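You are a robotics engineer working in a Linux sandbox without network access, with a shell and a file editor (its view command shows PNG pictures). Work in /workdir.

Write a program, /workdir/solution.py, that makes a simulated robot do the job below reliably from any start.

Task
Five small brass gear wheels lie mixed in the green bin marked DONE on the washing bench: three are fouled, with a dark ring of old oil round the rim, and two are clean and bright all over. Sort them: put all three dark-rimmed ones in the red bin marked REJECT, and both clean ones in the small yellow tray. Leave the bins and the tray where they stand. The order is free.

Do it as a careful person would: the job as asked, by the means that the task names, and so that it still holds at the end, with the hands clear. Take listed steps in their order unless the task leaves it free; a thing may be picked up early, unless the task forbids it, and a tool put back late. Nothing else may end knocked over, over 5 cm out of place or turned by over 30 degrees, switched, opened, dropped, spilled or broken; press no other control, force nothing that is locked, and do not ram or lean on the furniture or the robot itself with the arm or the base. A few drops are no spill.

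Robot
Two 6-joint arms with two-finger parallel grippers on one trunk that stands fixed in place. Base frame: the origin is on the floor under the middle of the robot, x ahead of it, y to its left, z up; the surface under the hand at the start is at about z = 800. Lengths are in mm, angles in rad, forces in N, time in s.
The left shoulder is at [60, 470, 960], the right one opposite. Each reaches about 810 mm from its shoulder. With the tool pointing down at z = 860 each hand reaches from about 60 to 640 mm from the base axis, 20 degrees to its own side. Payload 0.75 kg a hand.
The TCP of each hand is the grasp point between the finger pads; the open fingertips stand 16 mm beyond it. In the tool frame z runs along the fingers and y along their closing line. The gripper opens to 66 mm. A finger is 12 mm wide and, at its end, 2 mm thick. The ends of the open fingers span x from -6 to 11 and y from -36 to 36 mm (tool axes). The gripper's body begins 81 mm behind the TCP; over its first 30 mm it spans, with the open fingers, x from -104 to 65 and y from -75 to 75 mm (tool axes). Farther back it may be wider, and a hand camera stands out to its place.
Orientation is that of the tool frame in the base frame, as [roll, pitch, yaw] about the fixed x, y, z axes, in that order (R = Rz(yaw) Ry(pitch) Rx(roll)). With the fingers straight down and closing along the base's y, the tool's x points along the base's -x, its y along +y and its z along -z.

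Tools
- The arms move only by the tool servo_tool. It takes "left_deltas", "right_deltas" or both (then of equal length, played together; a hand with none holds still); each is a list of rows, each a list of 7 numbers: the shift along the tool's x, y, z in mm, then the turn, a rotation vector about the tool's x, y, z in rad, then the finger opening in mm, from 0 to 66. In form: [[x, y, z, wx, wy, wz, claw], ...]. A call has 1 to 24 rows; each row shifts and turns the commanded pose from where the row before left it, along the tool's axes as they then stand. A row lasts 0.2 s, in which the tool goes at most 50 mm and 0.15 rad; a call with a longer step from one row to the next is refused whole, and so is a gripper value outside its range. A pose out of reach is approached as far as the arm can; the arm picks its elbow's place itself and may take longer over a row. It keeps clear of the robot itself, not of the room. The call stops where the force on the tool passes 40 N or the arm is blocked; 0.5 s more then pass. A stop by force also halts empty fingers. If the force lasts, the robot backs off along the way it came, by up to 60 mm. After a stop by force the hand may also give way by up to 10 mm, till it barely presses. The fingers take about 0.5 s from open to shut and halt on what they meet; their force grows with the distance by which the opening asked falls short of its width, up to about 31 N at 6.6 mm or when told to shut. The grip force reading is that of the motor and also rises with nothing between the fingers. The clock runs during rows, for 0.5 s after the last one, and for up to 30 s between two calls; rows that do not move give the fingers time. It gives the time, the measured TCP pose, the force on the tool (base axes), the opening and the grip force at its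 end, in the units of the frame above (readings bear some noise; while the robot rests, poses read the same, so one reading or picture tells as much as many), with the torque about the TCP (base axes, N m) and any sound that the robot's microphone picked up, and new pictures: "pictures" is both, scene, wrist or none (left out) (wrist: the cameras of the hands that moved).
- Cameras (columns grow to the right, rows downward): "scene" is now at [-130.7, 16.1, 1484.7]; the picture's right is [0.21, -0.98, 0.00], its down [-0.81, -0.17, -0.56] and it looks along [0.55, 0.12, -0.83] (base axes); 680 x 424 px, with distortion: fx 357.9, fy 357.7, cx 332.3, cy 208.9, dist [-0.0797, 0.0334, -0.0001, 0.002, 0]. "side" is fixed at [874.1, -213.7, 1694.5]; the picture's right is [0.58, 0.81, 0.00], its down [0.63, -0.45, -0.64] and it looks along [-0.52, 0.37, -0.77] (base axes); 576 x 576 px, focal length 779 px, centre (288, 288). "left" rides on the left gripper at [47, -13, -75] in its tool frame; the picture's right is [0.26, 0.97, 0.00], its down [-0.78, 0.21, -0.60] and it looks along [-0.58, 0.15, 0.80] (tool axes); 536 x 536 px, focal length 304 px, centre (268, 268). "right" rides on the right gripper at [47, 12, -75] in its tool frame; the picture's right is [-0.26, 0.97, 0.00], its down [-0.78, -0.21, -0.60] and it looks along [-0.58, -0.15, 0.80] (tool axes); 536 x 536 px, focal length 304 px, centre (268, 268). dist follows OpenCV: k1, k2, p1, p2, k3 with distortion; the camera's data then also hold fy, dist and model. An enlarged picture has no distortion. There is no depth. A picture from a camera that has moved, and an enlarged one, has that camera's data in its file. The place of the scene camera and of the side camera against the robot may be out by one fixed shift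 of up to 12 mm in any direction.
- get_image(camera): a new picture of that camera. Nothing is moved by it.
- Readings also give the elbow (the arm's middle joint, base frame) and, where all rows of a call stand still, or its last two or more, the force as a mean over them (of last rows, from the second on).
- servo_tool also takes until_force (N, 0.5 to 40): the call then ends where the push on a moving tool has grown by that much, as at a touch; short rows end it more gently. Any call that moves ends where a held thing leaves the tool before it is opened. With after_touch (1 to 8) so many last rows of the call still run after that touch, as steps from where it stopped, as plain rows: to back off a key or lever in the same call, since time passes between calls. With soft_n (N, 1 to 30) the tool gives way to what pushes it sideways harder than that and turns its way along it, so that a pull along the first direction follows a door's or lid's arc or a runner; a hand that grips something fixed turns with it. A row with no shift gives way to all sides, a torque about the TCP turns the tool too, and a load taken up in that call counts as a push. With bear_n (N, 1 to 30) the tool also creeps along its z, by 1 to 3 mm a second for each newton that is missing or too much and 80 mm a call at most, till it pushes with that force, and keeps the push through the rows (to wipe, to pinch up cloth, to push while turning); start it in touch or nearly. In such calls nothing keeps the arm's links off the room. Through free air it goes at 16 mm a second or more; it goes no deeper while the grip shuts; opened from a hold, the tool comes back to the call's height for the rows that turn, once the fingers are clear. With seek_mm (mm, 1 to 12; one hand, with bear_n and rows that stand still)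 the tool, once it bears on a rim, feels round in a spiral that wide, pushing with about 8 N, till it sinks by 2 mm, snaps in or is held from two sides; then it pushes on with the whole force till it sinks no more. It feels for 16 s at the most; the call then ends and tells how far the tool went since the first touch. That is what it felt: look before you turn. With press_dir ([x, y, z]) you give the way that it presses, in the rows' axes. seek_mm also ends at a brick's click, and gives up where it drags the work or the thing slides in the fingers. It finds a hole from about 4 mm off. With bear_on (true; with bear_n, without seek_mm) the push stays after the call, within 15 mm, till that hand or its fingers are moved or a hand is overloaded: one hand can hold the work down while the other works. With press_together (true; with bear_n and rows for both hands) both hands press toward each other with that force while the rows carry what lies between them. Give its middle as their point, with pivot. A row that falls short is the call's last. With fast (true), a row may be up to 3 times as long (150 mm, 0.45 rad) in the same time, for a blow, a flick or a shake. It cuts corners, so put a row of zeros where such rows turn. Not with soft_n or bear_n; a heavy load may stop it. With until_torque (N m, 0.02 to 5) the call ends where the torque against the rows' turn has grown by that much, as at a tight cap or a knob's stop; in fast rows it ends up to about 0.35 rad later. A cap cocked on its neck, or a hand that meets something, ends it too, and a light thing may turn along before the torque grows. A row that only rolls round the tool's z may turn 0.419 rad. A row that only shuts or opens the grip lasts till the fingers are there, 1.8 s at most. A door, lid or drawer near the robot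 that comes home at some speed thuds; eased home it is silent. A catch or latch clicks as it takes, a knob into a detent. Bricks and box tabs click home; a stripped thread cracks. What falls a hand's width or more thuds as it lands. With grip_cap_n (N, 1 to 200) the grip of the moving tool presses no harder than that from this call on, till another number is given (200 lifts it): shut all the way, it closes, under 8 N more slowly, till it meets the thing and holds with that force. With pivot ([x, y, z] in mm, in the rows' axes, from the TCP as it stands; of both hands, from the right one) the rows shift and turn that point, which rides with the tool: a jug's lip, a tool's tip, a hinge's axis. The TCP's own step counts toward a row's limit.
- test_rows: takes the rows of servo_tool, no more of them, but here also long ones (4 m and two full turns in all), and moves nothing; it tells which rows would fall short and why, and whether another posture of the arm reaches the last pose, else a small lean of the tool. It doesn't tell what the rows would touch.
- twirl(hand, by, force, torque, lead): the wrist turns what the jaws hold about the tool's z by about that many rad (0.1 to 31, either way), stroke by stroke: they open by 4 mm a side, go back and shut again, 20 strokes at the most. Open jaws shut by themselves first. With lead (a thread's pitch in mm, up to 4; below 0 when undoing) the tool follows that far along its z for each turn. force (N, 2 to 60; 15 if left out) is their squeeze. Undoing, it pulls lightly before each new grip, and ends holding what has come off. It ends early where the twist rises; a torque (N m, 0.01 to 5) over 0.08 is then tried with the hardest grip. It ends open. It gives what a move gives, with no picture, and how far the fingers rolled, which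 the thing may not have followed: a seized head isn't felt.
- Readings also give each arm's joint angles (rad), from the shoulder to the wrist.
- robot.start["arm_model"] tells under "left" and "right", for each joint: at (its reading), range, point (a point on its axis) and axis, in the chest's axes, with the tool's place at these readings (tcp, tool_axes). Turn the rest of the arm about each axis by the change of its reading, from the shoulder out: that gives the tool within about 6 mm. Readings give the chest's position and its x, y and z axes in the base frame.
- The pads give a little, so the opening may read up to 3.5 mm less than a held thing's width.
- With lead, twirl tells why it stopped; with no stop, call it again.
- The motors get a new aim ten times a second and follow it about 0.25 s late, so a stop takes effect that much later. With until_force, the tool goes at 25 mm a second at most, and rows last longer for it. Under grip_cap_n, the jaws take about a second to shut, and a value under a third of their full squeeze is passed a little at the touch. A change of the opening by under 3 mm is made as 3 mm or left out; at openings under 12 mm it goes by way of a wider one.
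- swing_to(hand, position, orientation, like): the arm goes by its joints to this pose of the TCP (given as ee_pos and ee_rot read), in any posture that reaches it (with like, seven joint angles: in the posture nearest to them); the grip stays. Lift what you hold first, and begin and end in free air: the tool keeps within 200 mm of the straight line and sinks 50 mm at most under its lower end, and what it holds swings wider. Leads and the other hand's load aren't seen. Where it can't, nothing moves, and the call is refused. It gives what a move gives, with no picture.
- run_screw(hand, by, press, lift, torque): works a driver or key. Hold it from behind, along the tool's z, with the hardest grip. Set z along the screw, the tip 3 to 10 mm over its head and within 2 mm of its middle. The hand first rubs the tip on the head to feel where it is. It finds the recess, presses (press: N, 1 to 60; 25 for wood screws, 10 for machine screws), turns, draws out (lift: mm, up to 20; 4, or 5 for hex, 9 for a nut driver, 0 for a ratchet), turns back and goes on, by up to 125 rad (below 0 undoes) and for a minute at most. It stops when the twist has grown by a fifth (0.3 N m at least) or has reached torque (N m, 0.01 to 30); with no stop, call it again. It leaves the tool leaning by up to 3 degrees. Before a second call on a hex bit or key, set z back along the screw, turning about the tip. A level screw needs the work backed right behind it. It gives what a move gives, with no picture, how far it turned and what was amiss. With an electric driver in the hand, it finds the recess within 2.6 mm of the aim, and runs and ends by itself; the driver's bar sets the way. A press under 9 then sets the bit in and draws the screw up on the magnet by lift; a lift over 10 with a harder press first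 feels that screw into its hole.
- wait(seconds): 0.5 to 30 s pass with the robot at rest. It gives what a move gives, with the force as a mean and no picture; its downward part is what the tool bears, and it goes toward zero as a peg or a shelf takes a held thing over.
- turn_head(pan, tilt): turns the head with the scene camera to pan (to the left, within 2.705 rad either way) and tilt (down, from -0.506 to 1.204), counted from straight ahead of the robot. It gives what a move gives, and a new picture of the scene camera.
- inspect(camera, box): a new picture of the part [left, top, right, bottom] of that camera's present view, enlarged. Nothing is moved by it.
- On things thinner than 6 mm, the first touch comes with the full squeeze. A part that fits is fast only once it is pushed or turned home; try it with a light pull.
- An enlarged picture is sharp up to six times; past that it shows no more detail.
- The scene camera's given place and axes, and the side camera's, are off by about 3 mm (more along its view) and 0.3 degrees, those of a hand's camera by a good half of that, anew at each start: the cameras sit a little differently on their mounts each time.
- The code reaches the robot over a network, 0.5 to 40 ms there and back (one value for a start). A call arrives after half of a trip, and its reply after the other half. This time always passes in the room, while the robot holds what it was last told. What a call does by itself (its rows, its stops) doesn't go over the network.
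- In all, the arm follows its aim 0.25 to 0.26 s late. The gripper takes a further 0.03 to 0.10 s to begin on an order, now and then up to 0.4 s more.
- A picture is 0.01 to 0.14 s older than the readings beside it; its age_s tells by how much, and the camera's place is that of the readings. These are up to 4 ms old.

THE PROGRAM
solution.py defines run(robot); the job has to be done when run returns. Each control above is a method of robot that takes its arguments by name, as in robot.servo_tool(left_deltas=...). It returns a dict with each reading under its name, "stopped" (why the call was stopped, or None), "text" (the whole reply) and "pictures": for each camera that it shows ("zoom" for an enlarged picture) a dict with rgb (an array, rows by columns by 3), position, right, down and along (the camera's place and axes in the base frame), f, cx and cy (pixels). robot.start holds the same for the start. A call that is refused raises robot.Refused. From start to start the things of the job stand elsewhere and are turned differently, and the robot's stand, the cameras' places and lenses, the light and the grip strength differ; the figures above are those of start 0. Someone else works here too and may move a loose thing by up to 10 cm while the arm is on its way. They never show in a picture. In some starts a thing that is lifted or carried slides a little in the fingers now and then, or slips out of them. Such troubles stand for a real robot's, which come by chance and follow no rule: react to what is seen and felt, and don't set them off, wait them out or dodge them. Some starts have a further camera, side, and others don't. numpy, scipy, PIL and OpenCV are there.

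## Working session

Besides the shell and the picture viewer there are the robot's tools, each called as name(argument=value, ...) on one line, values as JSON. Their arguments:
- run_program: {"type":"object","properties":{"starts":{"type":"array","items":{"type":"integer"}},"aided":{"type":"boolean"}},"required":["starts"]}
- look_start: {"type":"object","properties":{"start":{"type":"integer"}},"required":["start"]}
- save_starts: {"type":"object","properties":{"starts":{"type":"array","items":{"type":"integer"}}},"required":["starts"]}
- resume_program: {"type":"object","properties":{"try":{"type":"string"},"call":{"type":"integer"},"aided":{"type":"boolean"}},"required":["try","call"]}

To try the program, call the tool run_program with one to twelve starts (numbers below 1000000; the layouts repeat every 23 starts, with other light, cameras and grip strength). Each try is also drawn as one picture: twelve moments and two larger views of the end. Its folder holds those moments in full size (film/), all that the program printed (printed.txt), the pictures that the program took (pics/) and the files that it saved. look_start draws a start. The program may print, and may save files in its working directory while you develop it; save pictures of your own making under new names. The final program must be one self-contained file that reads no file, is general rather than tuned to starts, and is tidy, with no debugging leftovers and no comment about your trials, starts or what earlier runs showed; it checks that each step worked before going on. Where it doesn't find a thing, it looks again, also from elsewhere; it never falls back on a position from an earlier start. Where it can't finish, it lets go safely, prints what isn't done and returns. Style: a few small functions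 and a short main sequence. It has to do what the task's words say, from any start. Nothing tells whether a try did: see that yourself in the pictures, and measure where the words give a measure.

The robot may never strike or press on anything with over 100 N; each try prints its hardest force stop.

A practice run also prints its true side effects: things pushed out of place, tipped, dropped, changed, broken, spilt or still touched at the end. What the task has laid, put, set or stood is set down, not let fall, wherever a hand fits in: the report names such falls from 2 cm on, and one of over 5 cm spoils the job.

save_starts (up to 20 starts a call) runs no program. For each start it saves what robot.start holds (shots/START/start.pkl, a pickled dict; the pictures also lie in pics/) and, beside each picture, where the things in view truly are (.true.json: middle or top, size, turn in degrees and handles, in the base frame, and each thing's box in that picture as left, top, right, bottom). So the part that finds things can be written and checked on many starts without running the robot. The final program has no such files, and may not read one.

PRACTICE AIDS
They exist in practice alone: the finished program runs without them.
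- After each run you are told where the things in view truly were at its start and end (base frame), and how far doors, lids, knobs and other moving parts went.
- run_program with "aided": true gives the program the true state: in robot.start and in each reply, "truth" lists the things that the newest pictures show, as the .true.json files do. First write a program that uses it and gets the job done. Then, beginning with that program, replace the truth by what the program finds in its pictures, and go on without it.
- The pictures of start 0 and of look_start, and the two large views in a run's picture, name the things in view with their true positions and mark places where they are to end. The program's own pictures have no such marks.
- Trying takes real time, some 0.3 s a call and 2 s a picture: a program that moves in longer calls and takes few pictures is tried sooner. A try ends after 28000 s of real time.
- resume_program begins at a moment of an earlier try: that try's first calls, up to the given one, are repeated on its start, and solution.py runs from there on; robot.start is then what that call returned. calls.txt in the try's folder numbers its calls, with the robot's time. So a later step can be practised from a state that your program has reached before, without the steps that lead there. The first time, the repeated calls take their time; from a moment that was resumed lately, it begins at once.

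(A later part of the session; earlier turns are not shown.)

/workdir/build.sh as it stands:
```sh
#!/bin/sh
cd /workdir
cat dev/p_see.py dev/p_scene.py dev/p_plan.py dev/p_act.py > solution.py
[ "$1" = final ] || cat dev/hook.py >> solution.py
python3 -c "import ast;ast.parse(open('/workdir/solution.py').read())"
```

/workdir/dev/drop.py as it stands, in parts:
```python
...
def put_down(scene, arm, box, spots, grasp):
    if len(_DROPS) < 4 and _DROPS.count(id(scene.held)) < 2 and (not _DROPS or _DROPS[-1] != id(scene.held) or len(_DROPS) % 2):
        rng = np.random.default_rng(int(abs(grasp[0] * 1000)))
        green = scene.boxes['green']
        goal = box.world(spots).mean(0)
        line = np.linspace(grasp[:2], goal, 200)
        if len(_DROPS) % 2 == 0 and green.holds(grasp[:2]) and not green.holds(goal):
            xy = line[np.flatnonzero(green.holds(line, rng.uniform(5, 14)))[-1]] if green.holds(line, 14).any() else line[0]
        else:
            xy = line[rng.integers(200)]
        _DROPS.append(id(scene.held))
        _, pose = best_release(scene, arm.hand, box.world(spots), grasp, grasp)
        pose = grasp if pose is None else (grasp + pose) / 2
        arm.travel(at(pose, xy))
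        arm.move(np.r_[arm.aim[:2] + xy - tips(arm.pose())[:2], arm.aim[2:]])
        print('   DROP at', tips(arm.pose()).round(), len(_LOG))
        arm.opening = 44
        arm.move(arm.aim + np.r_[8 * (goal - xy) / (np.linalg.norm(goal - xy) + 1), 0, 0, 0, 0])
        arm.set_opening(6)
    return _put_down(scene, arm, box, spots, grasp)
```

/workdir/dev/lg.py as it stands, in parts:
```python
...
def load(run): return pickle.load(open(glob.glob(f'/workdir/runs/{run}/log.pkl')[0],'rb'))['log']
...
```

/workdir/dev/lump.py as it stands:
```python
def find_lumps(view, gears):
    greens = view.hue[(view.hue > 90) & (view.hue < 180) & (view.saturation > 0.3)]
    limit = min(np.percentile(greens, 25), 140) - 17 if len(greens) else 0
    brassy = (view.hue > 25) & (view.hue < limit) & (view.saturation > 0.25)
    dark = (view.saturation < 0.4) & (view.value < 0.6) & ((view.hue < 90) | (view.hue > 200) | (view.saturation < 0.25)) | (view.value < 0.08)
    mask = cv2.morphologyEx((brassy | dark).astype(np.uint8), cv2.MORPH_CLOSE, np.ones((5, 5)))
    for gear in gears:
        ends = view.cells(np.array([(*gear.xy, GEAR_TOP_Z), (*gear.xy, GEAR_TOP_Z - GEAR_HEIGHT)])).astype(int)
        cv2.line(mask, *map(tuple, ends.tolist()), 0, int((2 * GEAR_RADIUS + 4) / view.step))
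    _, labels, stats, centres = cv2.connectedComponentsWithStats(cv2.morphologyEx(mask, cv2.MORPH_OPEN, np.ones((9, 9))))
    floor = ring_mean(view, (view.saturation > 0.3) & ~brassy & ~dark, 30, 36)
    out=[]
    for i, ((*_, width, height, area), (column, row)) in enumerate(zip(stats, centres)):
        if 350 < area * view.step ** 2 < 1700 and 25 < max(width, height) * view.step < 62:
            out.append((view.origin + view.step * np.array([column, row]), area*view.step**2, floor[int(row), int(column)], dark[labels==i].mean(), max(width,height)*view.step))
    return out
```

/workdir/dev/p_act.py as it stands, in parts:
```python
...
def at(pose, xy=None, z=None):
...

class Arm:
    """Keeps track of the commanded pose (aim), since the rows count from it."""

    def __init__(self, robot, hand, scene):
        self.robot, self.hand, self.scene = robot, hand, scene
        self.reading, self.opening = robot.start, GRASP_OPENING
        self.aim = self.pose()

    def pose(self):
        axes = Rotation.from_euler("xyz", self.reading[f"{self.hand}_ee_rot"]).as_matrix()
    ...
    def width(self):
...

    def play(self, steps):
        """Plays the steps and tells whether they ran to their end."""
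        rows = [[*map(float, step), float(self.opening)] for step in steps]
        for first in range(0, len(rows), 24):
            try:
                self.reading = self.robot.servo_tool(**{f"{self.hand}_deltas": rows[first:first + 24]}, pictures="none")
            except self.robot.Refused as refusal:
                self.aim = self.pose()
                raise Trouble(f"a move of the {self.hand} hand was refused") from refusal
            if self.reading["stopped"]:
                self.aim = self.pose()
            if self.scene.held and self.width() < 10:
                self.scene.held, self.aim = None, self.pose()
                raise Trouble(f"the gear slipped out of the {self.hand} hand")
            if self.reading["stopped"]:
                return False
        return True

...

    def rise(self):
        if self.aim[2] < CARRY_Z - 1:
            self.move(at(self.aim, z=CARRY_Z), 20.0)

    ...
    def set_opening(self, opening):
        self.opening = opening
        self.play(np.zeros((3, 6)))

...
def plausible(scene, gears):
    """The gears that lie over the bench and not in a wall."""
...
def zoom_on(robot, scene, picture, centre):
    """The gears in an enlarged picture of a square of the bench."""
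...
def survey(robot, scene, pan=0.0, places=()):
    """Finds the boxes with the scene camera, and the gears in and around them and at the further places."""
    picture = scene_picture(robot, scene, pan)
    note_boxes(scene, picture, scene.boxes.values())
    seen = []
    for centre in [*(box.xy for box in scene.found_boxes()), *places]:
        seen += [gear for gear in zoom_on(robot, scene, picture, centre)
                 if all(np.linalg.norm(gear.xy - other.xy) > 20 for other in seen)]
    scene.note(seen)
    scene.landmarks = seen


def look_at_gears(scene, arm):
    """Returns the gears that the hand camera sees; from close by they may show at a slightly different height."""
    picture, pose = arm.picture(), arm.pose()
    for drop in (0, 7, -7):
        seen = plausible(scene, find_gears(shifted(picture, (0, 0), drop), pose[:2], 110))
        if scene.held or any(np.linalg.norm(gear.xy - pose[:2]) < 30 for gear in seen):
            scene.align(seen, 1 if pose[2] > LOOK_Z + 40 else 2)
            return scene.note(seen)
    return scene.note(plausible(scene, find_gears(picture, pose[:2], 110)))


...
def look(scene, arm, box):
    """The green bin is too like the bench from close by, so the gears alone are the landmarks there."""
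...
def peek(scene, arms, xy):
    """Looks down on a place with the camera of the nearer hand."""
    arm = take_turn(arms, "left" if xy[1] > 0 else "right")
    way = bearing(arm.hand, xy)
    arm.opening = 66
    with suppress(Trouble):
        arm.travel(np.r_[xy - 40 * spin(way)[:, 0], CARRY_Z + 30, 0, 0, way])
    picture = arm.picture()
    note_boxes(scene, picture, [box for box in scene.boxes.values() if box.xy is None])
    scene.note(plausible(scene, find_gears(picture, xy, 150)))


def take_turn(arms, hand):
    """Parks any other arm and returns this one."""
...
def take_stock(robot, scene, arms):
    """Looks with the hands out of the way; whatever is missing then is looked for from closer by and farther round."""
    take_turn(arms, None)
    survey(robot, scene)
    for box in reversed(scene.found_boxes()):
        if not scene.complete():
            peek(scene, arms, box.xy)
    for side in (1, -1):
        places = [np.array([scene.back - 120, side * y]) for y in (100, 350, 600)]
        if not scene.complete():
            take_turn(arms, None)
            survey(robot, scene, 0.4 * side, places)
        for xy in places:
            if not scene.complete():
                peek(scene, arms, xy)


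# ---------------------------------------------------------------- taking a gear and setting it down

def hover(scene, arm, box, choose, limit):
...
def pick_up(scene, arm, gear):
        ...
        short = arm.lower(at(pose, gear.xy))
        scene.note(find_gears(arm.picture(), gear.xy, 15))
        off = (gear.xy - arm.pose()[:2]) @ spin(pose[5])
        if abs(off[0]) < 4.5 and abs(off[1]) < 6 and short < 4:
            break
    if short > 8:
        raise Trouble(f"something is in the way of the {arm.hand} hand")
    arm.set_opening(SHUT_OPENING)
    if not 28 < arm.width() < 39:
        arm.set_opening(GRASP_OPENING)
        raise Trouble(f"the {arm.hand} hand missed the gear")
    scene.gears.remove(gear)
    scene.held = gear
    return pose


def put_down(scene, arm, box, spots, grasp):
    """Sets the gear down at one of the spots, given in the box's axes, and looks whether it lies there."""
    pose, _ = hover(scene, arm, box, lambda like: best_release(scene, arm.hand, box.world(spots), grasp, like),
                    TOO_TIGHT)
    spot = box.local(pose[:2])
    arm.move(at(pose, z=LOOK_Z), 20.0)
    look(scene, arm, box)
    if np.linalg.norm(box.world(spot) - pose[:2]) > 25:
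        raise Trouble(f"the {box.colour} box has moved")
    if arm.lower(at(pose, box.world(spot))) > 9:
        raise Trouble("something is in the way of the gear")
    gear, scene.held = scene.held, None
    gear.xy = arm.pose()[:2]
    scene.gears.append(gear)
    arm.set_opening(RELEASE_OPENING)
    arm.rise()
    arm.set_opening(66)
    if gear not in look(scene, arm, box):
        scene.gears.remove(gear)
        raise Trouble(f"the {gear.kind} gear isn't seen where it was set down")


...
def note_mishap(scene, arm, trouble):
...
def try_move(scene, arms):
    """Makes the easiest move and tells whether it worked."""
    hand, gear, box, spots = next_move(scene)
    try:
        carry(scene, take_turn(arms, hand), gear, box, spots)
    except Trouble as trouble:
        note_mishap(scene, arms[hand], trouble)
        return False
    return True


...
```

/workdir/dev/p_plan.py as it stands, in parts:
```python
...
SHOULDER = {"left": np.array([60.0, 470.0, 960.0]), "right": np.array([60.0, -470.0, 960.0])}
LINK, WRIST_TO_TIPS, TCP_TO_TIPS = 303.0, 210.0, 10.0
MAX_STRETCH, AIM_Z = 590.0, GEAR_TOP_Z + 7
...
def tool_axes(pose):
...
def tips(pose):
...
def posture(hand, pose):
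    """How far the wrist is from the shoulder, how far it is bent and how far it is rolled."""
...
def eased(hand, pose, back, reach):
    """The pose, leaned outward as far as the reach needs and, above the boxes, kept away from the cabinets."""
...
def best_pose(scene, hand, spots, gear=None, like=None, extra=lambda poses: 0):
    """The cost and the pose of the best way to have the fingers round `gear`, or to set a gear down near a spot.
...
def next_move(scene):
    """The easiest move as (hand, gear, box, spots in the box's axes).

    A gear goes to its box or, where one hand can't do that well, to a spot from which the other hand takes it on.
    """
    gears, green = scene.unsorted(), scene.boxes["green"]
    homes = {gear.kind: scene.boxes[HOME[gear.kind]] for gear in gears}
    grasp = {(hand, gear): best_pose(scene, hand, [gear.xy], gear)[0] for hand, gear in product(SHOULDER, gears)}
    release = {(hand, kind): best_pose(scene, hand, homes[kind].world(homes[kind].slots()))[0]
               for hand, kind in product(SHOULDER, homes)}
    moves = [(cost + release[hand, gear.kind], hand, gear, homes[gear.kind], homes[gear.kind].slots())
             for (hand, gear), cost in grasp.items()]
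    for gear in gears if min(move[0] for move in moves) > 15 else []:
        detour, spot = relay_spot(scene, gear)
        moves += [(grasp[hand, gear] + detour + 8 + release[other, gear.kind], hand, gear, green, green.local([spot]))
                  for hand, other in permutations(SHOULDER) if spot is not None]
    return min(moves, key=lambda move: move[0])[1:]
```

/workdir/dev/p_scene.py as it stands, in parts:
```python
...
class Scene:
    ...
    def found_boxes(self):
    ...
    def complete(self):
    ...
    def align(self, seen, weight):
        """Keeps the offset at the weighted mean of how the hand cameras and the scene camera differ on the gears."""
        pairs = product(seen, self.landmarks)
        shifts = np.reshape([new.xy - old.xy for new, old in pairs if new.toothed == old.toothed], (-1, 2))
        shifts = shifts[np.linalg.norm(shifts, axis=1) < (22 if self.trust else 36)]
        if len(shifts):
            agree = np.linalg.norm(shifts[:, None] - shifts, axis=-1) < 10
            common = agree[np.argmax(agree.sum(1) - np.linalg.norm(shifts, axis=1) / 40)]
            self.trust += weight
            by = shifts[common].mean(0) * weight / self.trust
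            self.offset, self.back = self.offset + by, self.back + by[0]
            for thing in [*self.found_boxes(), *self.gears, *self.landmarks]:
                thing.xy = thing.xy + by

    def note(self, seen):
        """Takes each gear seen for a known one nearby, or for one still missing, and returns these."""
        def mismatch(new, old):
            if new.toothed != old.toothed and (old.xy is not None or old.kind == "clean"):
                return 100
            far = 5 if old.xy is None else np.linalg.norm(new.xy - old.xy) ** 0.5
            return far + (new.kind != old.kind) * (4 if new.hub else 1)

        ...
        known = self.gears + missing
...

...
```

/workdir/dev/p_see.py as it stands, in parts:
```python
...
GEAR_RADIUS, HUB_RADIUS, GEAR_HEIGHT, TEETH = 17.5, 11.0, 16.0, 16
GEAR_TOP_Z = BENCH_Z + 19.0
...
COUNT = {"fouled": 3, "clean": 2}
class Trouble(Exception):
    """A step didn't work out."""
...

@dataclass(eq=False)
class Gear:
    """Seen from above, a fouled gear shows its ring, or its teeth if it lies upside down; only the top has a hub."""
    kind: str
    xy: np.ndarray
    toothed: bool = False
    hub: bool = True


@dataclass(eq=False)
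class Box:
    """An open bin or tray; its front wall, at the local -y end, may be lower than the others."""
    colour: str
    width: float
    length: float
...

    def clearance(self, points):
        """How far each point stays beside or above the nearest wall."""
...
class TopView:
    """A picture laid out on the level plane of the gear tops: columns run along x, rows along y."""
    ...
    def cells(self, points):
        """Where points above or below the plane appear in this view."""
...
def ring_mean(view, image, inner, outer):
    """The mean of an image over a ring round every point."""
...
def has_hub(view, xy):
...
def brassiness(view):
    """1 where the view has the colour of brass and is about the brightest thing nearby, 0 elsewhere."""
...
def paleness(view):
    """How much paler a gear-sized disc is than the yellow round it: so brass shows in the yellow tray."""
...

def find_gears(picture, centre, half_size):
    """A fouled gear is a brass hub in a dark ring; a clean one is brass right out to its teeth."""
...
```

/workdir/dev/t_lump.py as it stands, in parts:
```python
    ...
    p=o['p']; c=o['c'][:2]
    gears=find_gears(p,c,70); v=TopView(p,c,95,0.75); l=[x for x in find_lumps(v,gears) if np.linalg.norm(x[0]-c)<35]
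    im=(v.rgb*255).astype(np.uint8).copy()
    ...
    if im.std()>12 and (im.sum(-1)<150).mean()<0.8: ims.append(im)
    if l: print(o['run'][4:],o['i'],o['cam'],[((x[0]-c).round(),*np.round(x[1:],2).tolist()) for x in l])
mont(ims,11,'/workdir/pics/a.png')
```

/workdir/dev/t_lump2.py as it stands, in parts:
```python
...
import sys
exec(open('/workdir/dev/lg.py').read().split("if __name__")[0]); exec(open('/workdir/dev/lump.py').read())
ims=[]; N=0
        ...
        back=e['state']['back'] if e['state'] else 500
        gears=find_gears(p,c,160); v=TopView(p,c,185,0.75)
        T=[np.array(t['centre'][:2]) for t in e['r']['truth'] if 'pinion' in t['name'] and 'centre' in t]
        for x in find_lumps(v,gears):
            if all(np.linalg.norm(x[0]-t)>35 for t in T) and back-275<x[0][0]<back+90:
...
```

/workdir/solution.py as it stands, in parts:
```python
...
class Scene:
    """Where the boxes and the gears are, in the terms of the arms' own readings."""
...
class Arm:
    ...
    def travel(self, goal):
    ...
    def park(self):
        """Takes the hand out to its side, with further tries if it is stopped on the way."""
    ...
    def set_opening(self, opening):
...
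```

View /workdir/pics/b.png

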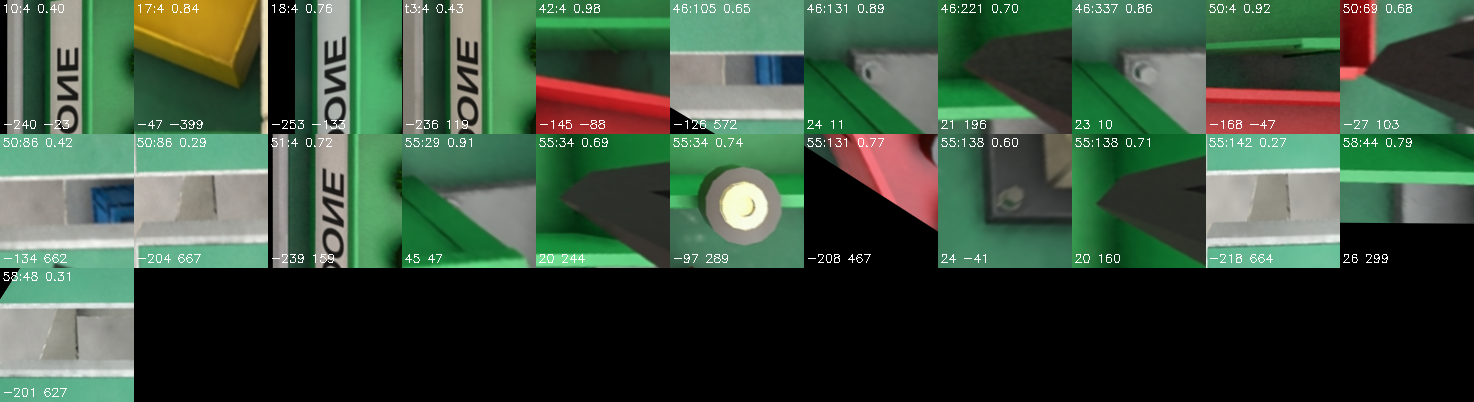

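```bash
cd /workdir; python3 - <<'E'
p='dev/p_see.py'; s=open(p).read()
old=s[s.index('@dataclass(eq=False)\nclass Gear'):s.index('@dataclass(eq=False)\nclass Box')]
s=s.replace(old,'''@dataclass(eq=False)
class Gear:
    """From above, a gear shows a "ring" or "teeth", or is a mere "lump" if it doesn't lie flat.

    A fouled gear that lies upside down shows teeth like a clean one, but no hub.
    """
    kind: str
    xy: np.ndarray
    shows: str = "lump"
    hub: bool = False
    failures: int = 0


''')
old=s[s.index('def find_gears'):]
s=s.replace(old,'''def find_lumps(view, gears):
    """Gear-sized patches beside the given gears that are dark or mirror the floor, with glints of brass."""
    hue, saturation, value = view.hue, view.saturation, view.value
    floor_hue = min(np.percentile(np.r_[hue[(hue > 90) & (hue < 180) & (saturation > 0.3)], 140], 25), 140)
    mirror = (hue > 25) & (hue < floor_hue - 17) & (saturation > 0.25)
    dark = (value < 0.08) | (value < 0.6) & (saturation < np.where((hue > 90) & (hue < 200), 0.25, 0.4))
    mask = cv2.morphologyEx((mirror | dark).astype(np.uint8), cv2.MORPH_CLOSE, np.ones((5, 5)))
    for gear in gears:
        top, foot = view.cells(np.array([(*gear.xy, GEAR_TOP_Z - depth) for depth in (0, GEAR_HEIGHT)])).astype(int)
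        cv2.line(mask, top.tolist(), foot.tolist(), 0, int((2 * GEAR_RADIUS + 4) / view.step))
    mask = cv2.morphologyEx(mask, cv2.MORPH_OPEN, np.ones((9, 9)))
    floor = ring_mean(view, (saturation > 0.3) & ~mirror & ~dark, 30, 36)
    glints = ring_mean(view, (hue > 25) & (hue < 75) & (saturation > 0.35) & (value > 0.2), 0, 22)
    _, labels, stats, centres = cv2.connectedComponentsWithStats(mask)
    cut_off = {0, *labels[[0, -1]].flat, *labels[:, [0, -1]].flat}
    lumps = []
    for i, ((*_, width, height, area), centre) in enumerate(zip(stats * view.step, centres)):
        cell = int(centre[1]), int(centre[0])
        if i not in cut_off and 350 < area * view.step < 1700 and 25 < max(width, height) < 62:
            if floor[cell] > 0.7 and glints[cell] > 0.005:
                kind = "fouled" if dark[labels == i].mean() > 0.12 else "clean"
                lumps.append(Gear(kind, view.origin + view.step * centre))
    return lumps


def find_gears(picture, centre, half_size):
    """A fouled gear is a brass hub in a dark ring; a clean one is brass right out to its teeth."""
    view = TopView(picture, centre, half_size + 25, 0.75)
    brass = brassiness(view)
    dark = (view.saturation < 0.45) & (brass < 0.5) & ((view.hue < 90) | (view.saturation < 0.25)) | (view.value < 0.1)
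    hub = ring_mean(view, brass, 0, HUB_RADIUS) - ring_mean(view, brass, HUB_RADIUS, 15)
    face = ring_mean(view, brass, 0, 16) - ring_mean(view, brass, 17, 22)
    gears = []
    for kind, response, confirms in (("fouled", hub * (ring_mean(view, dark, 13, 16) > 0.5), has_dark_ring),
                                     ("clean", face * (ring_mean(view, brass, 11.5, 14.5) > 0.75), has_teeth),
                                     ("clean", 6 * paleness(view), has_teeth)):
        while response.max() > 0.55:
            row, column = np.unravel_index(response.argmax(), response.shape)
            xy = view.origin + view.step * np.array([column, row])
            if all(np.linalg.norm(xy - gear.xy) > 25 for gear in gears) and confirms(view, xy):
                gears.append(Gear(kind, xy, "teeth" if kind == "clean" else "ring", has_hub(view, xy)))
            cv2.circle(response, (int(column), int(row)), int(12 / view.step), 0, -1)
    return gears + find_lumps(view, gears)
''')
open(p,'w').write(s)

p='dev/p_scene.py'; s=open(p).read()
s=s.replace("if new.toothed == old.toothed], (-1, 2))","if new.shows == old.shows != \"lump\"], (-1, 2))")
old=s[s.index('    def note(self'):s.index('    def clearance')]
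s=s.replace(old,'''    def note(self, seen, guess=False):
        """Takes each gear seen for a known one nearby, or for one still missing, and returns these.

        A lump counts as a missing gear only as a `guess`.
        """
        def mismatch(new, old):
            far = 25 if old.xy is None else np.linalg.norm(new.xy - old.xy)
            if new.shows == "lump":
                fits, far = old.shows == "lump" and far < 40 and guess == (old.xy is None), far + 100
            else:
                fits = new.shows == old.shows or old.shows == "lump" and (new.shows, old.kind) != ("ring", "clean")
            return far ** 0.5 + (new.kind != old.kind) * (4 if new.hub else 1) if fits else 100

        kinds = [gear.kind for gear in [*self.gears, self.held] if gear]
        known = self.gears + [Gear(kind, None) for kind in COUNT for _ in range(COUNT[kind] - kinds.count(kind))]
        cost = np.reshape([[mismatch(new, old) for old in known] for new in seen], (len(seen), len(known)))
        pairs = [(seen[i], known[j]) for i, j in zip(*linear_sum_assignment(cost)) if cost[i, j] < 100]
        for new, old in pairs:
            old.xy, old.shows = new.xy, new.shows
        self.gears = [gear for gear in known if gear.xy is not None]
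        return [old for _, old in pairs]

    def guess(self, seen):
        """Takes the lump that was seen most often, and tried least, for a missing gear."""
        def near(places, lump):
            return sum(np.linalg.norm(place[:2] - lump.xy) < 28 for place in places)

        lumps = [lump for lump in seen if lump.shows == "lump" and not near([gear.xy for gear in self.gears], lump)]
        lumps.sort(key=lambda lump: 3 * near(self.mishaps, lump) - near([other.xy for other in seen], lump))
        self.note(lumps[:1], guess=True)

''')
open(p,'w').write(s)

p='dev/p_plan.py'; s=open(p).read()
s=s.replace('''    grasp = {(hand, gear): best_pose(scene, hand, [gear.xy], gear)[0] for hand, gear in product(SHOULDER, gears)}
''','''    grasp = {(hand, gear): best_pose(scene, hand, [gear.xy], gear)[0] for hand, gear in product(SHOULDER, gears)}
''')
s=s.replace("    return min(moves, key=lambda move: move[0])[1:]","    return min(moves, key=lambda move: move[0] + 10 * move[2].failures)[1:]")
open(p,'w').write(s)

p='dev/p_act.py'; s=open(p).read()
old=s[s.index('    def play('):s.index('    def rise(')]
s=s.replace(old,'''    def play(self, path):
        """Takes the aim through the poses of the path and tells whether it got to the end."""
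        for first in range(0, len(path), 24):
            poses = path[first:first + 24]
            rows = [[*map(float, step), float(self.opening)] for step in steps_along([self.aim, *poses])]
            try:
                self.reading = self.robot.servo_tool(**{f"{self.hand}_deltas": rows}, pictures="none")
            except self.robot.Refused as refusal:
                raise Trouble(f"a move of the {self.hand} hand was refused") from refusal
            self.aim = self.pose() if self.reading["stopped"] else poses[-1]
            if self.scene.held and self.width() < 10:
                self.scene.held = None
                raise Trouble(f"the gear slipped out of the {self.hand} hand")
            if self.reading["stopped"]:
                return False
        return True

    def path_to(self, goal, stride, reach):
        """Poses along a line to the goal, a row apart and closer at both ends."""
        least = int(np.max(np.abs(goal - self.aim) / (stride, stride, stride, 0.08, 0.08, 0.12))) + 1
        for count in range(least, least + 60):
            shares = np.r_[0, (np.arange(count) + 0.5) / count, 1] if count > 1 else np.array([0, 1])
            line = self.aim + np.outer(shares, goal - self.aim)
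            path = np.array([eased(self.hand, pose, self.scene.back, reach) for pose in line])
            path += np.outer(1 - shares, self.aim - path[0])
            if np.all(np.linalg.norm(steps_along(path).reshape(-1, 2, 3), axis=-1) < (48, 0.145)):
                return path[1:]
        raise Trouble(f"the {self.hand} hand has no smooth way there")

    def move(self, goal, stride=36.0):
        """With the arm nearly straight, the joints' friction alone can stop a move; it then goes on, bent more."""
        for reach in MAX_STRETCH - np.array([0, 12, 24]):
            if self.play(self.path_to(goal, stride, reach)):
                return
            if posture(self.hand, self.aim)[0] < 560:
                break
        raise Trouble(f"the {self.hand} hand was stopped")

    def lower(self, goal):
        """Goes down to the goal by the readings, as the soft joints rest off the aim; returns how far short it ends."""
        def corrected(miss):
            return np.r_[self.aim[:3] + miss, goal[3:]]

        if np.linalg.norm(goal[:2] - self.pose()[:2]) > 4:
            self.move(corrected(np.r_[goal[:2] - self.pose()[:2], 0]), 15.0)
        self.move(at(corrected(goal[:3] - self.pose()[:3]), z=goal[2] - 6), 15.0)
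        for attempt in range(4):
            miss = np.clip(goal[:3] - self.pose()[:3], -12, 12)
            if np.linalg.norm(miss) < 2 or attempt > 1 and miss[2] > -3:
                break
            height = self.pose()[2]
            self.move(corrected(miss), 15.0)
            if miss[2] < -4 and self.pose()[2] > height + 0.35 * miss[2]:  # it bears on something
                break
        return self.pose()[2] - goal[2]

''')
s=s.replace('''class Arm:
''','''def steps_along(path):
    """The shift and the turn of the TCP from each pose to the next, in the tool's axes."""
    axes = tool_axes(np.array(path))
    shifts = np.einsum("nji,nj->ni", axes[:-1], np.diff(tips(np.array(path)) - TCP_TO_TIPS * axes[..., 2], axis=0))
    return np.c_[shifts, Rotation.from_matrix(np.swapaxes(axes[:-1], 1, 2) @ axes[1:]).as_rotvec()]


class Arm:
''')
s=s.replace("        self.play(np.zeros((3, 6)))","        self.play([self.aim] * 3)")
s=s.replace('''        seen += [gear for gear in zoom_on(robot, scene, picture, centre)
                 if all(np.linalg.norm(gear.xy - other.xy) > 20 for other in seen)]
    scene.note(seen)
    scene.landmarks = seen
''','''        seen += [gear for gear in zoom_on(robot, scene, picture, centre)
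                 if all(np.linalg.norm(gear.xy - other.xy) > 20 for other in seen if other.shows != "lump")]
    scene.note(seen)
    scene.landmarks = seen
    return seen
''')
s=s.replace('''    scene.note(plausible(scene, find_gears(picture, xy, 150)))
''','''    seen = plausible(scene, find_gears(picture, xy, 150))
    scene.note(seen)
    return seen
''')
s=s.replace('''        if scene.held or any(np.linalg.norm(gear.xy - pose[:2]) < 30 for gear in seen):
''','''        if scene.held or any(np.linalg.norm(gear.xy - pose[:2]) < 30 and gear.shows != "lump" for gear in seen):
''')
old=s[s.index("    take_turn(arms, None)\n    survey(robot, scene)\n"):s.index('# ---------------------------------------------------------------- taking a gear')]
s=s.replace(old,'''    take_turn(arms, None)
    seen = [*survey(robot, scene)]
    for box in reversed(scene.found_boxes()):
        if not scene.complete():
            seen += peek(scene, arms, box.xy)
    for side in (1, -1):
        places = [np.array([scene.back - 120, side * y]) for y in (100, 350, 600)]
        if not scene.complete():
            take_turn(arms, None)
            seen += survey(robot, scene, 0.4 * side, places)
        for xy in places:
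            if not scene.complete():
                seen += peek(scene, arms, xy)
    scene.guess(seen)


''')
s=s.replace('''    if not 28 < arm.width() < 39:
''','''    if not (12 if gear.shows == "lump" else 28) < arm.width() < 39:
''')
s=s.replace('''    if gear not in look(scene, arm, box):
        scene.gears.remove(gear)
        raise Trouble(f"the {gear.kind} gear isn't seen''','''    if gear not in look(scene, arm, box) and gear.shows != "lump":
        scene.gears.remove(gear)
        raise Trouble(f"the {gear.kind} gear isn't seen''')
s=s.replace('''        note_mishap(scene, arms[hand], trouble)
        return False
''','''        note_mishap(scene, arms[hand], trouble)
        gear.failures += 1
        return False
''')
open(p,'w').write(s)
E
./build.sh final; awk 'length>120{print FILENAME": "FNR": "length}' solution.py; grep -n toothed solution.py dev/t_det.py; cat dev/t_det.py
```

```text
import sys
exec(open('/workdir/dev/lg.py').read().split("if __name__")[0])
ims=[]; N={}
def tile(p,xy,txt):
    im=(TopView(p,xy,40,0.6).rgb*255).astype(np.uint8); cv2.putText(im,txt,(2,12),0,0.42,(255,0,255),1); ims.append(im)
for run in sys.argv[1:]:
    L=load(run); rec=[]
    for i,e in enumerate(L):
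        if not e['r']['pictures'] or e['name']=='turn_head' or e['args'].get('camera')=='scene' and e['name']=='get_image': continue
        p=pic(e); T=[t for t in e['r'].get('truth',[]) if 'pinion' in t['name'] and 'centre' in t]
        if e['name']=='inspect':
            c=p['position']+p['along']*(819-p['position'][2])/p['along'][2]; c=c[:2]; half=160; kind='z'
            key=(tuple(c.round(-1)),tuple(tuple(t['centre']) for t in T))
            if key in rec: continue
            rec.append(key)
        else:
            h=next(iter(e['r']['pictures'])); c=e['state']['aim'][h][:2]; half=100; z=e['state']['aim'][h][2]; kind='h' if z>900 else 'l' if z>835 else 'b'
            if e['state']['load'][h]:
                q=e['state']['aim'][h][:3]; held=[t for t in T if t['centre'][2]>822]
                if held: q=np.array(held[0]['centre'])
                p['rgb']=cv2.circle(p['rgb'].copy(),tuple(map(int,project(p,q))),int(p['f']*27/np.linalg.norm(q-p['position'])),(0,0,0),-1)
        F=find_gears(p,c,half)
        same=lambda g,t: np.linalg.norm(g.xy-t['centre'][:2])<28 and (t['name'][0]=='o')==(g.kind=='fouled')
        for g in F:
            if not any(same(g,t) for t in T): tile(p,g.xy,f'{run[9:]}:{i+1}{kind} FALSE {g.kind[0]}')
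        for t in T:
            if t['centre'][2]<822 and np.abs(t['centre'][:2]-c).max()<(half-10 if kind=='z' else 25):
                uv=project(p,np.array(t['centre'])); H,W=p['rgb'].shape[:2]
                if not(15<uv[0]<W-15 and 15<uv[1]<H-15): continue
                ok=any(same(g,t) for g in F); N.setdefault(kind,[]).append(ok)
                if not ok: tile(p,np.array(t['centre'][:2]),f'{run[9:]}:{i+1}{kind} miss {t["name"][0]}')
print(len(ims),{k:(sum(v),len(v)) for k,v in N.items()})
if ims: mont(ims[:45],9,'/workdir/pics/a.png')
```

```bash
cd /workdir; cat > dev/t_rows.py <<'E'
import sys; sys.path.insert(0,'/workdir')
import pickle, numpy as np
from solution import *
st=pickle.load(open('/workdir/shots/0/start.pkl','rb'))
class R:
    start=st; Refused=KeyError
    def __init__(s): s.T={h:(np.array(st[h+'_ee_pos'],float),Rotation.from_euler('xyz',st[h+'_ee_rot'])) for h in SHOULDER}
    def servo_tool(s,pictures,**k):
        (n,rows),=k.items(); h=n[:-7]; p,r=s.T[h]; assert len(rows)<=24
        for row in rows:
            assert np.linalg.norm(row[:3])<50 and np.linalg.norm(row[3:6])<.15
            p=p+r.apply(row[:3]); r=r*Rotation.from_rotvec(row[3:6])
        s.T[h]=p,r; print(len(rows),end=' ')
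        return {h+'_ee_pos':p,h+'_ee_rot':r.as_euler('xyz'),'stopped':None,h+'_gripper_width':rows[-1][6]}
np.set_printoptions(precision=2,suppress=True)
sc=Scene(); sc.back=570; r=R()
for h,sg in(('left',1),('right',-1)):
    a=Arm(r,h,sc); a.park(); print(a.pose()-a.aim)
    g=np.array([450,100*sg,812,0.1,-0.2*sg,-2.8*sg]); a.travel(g); print(a.pose()-a.aim); a.move(at(g,z=854),20.); print(a.lower(g),a.pose()); a.set_opening(40); a.park(); print(a.pose())
E
python3 dev/t_rows.py
python3 - <<'E'
import re
s=open('/workdir/dev/t_lump2.py').read()
s=s.replace("; exec(open('/workdir/dev/lump.py').read())","").replace("for x in find_lumps(v,gears):","for x in [(g.xy,0,g.kind=='fouled') for g in gears if g.shows=='lump']:").replace("gears=find_gears(p,c,160); v=TopView(p,c,185,0.75)","gears=find_gears(p,c,160)")
open('/workdir/dev/t_lump2.py','w').write(s)
s=open('/workdir/dev/t_lump.py').read()
s=s.replace("; exec(open('/workdir/dev/lump.py').read())","").replace("l=[x for x in find_lumps(v,gears) if np.linalg.norm(x[0]-c)<35]","l=[(g.xy,g.kind=='fouled') for g in gears if g.shows=='lump' and np.linalg.norm(g.xy-c)<35]")
s=s.replace("if l: print(o['run'][4:],o['i'],o['cam'],[((x[0]-c).round(),*np.round(x[1:],2).tolist()) for x in l])","if l: print(o['run'][9:],o['i'],o['cam'][0],l[0][1],end=' | ')")
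open('/workdir/dev/t_lump.py','w').write(s)
E
python3 dev/t_lump.py; python3 dev/t_lump2.py
```

```text
10 [ 0.  0.  0.  0. -0.  0.]
24 1 [0. 0. 0. 0. 0. 0.]
7 5 1 0.0 [450.  100.  812.    0.1  -0.2  -2.8]
3 9 24 1 [ 230.  600. 1050.   -0.    0.    0.]
17 [ 0. -0.  0.  0.  0.  0.]
24 1 [ 0. -0.  0.  0. -0.  0.]
7 5 1 0.0 [ 450.  -100.   812.     0.1    0.2    2.8]
3 9 24 1 [ 230. -600. 1050.   -0.   -0.   -0.]
46 98 z True | 46 107 l True | 46 110 z True | 46 124 z True | 46 196 l True | 46 373 l True | 46 491 l True | 46 519 r True | 46 535 r True | 46 555 z True | 46 564 l True | 46 567 z True | 46 581 z True | 46 595 l True | 46 654 l True | 46 656 l True | 46 713 l True | 46 829 l True | 46 890 l True | 46 948 l True | 50 62 z True | 50 72 r True | 50 75 z True | 50 89 z True | 50 102 r True | 50 104 r True | 50 119 r True | 58 25 z True | 58 34 l True | 58 37 z True | 58 51 z True | 80 1
```

View /workdir/pics/b.png

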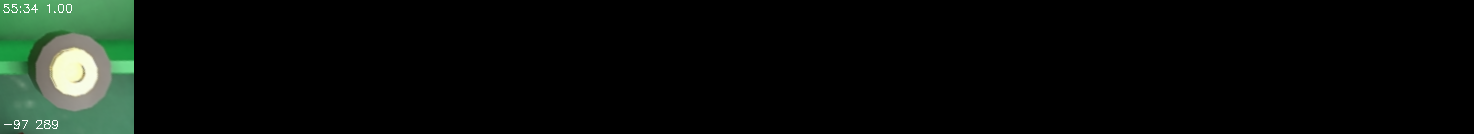

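```bash
cd /workdir; sed -i 's/len(_DROPS) % 2 == 0 and green/len(_DROPS) != 1 and green/; s/rng.uniform(5, 14)/rng.uniform(9, 20)/; s/green.holds(line, 14).any()/green.holds(line, 20).any()/' dev/drop.py; ./build.sh; cat dev/drop.py >> solution.py; python3 -c "import solution"
```

```text
(no output)
```

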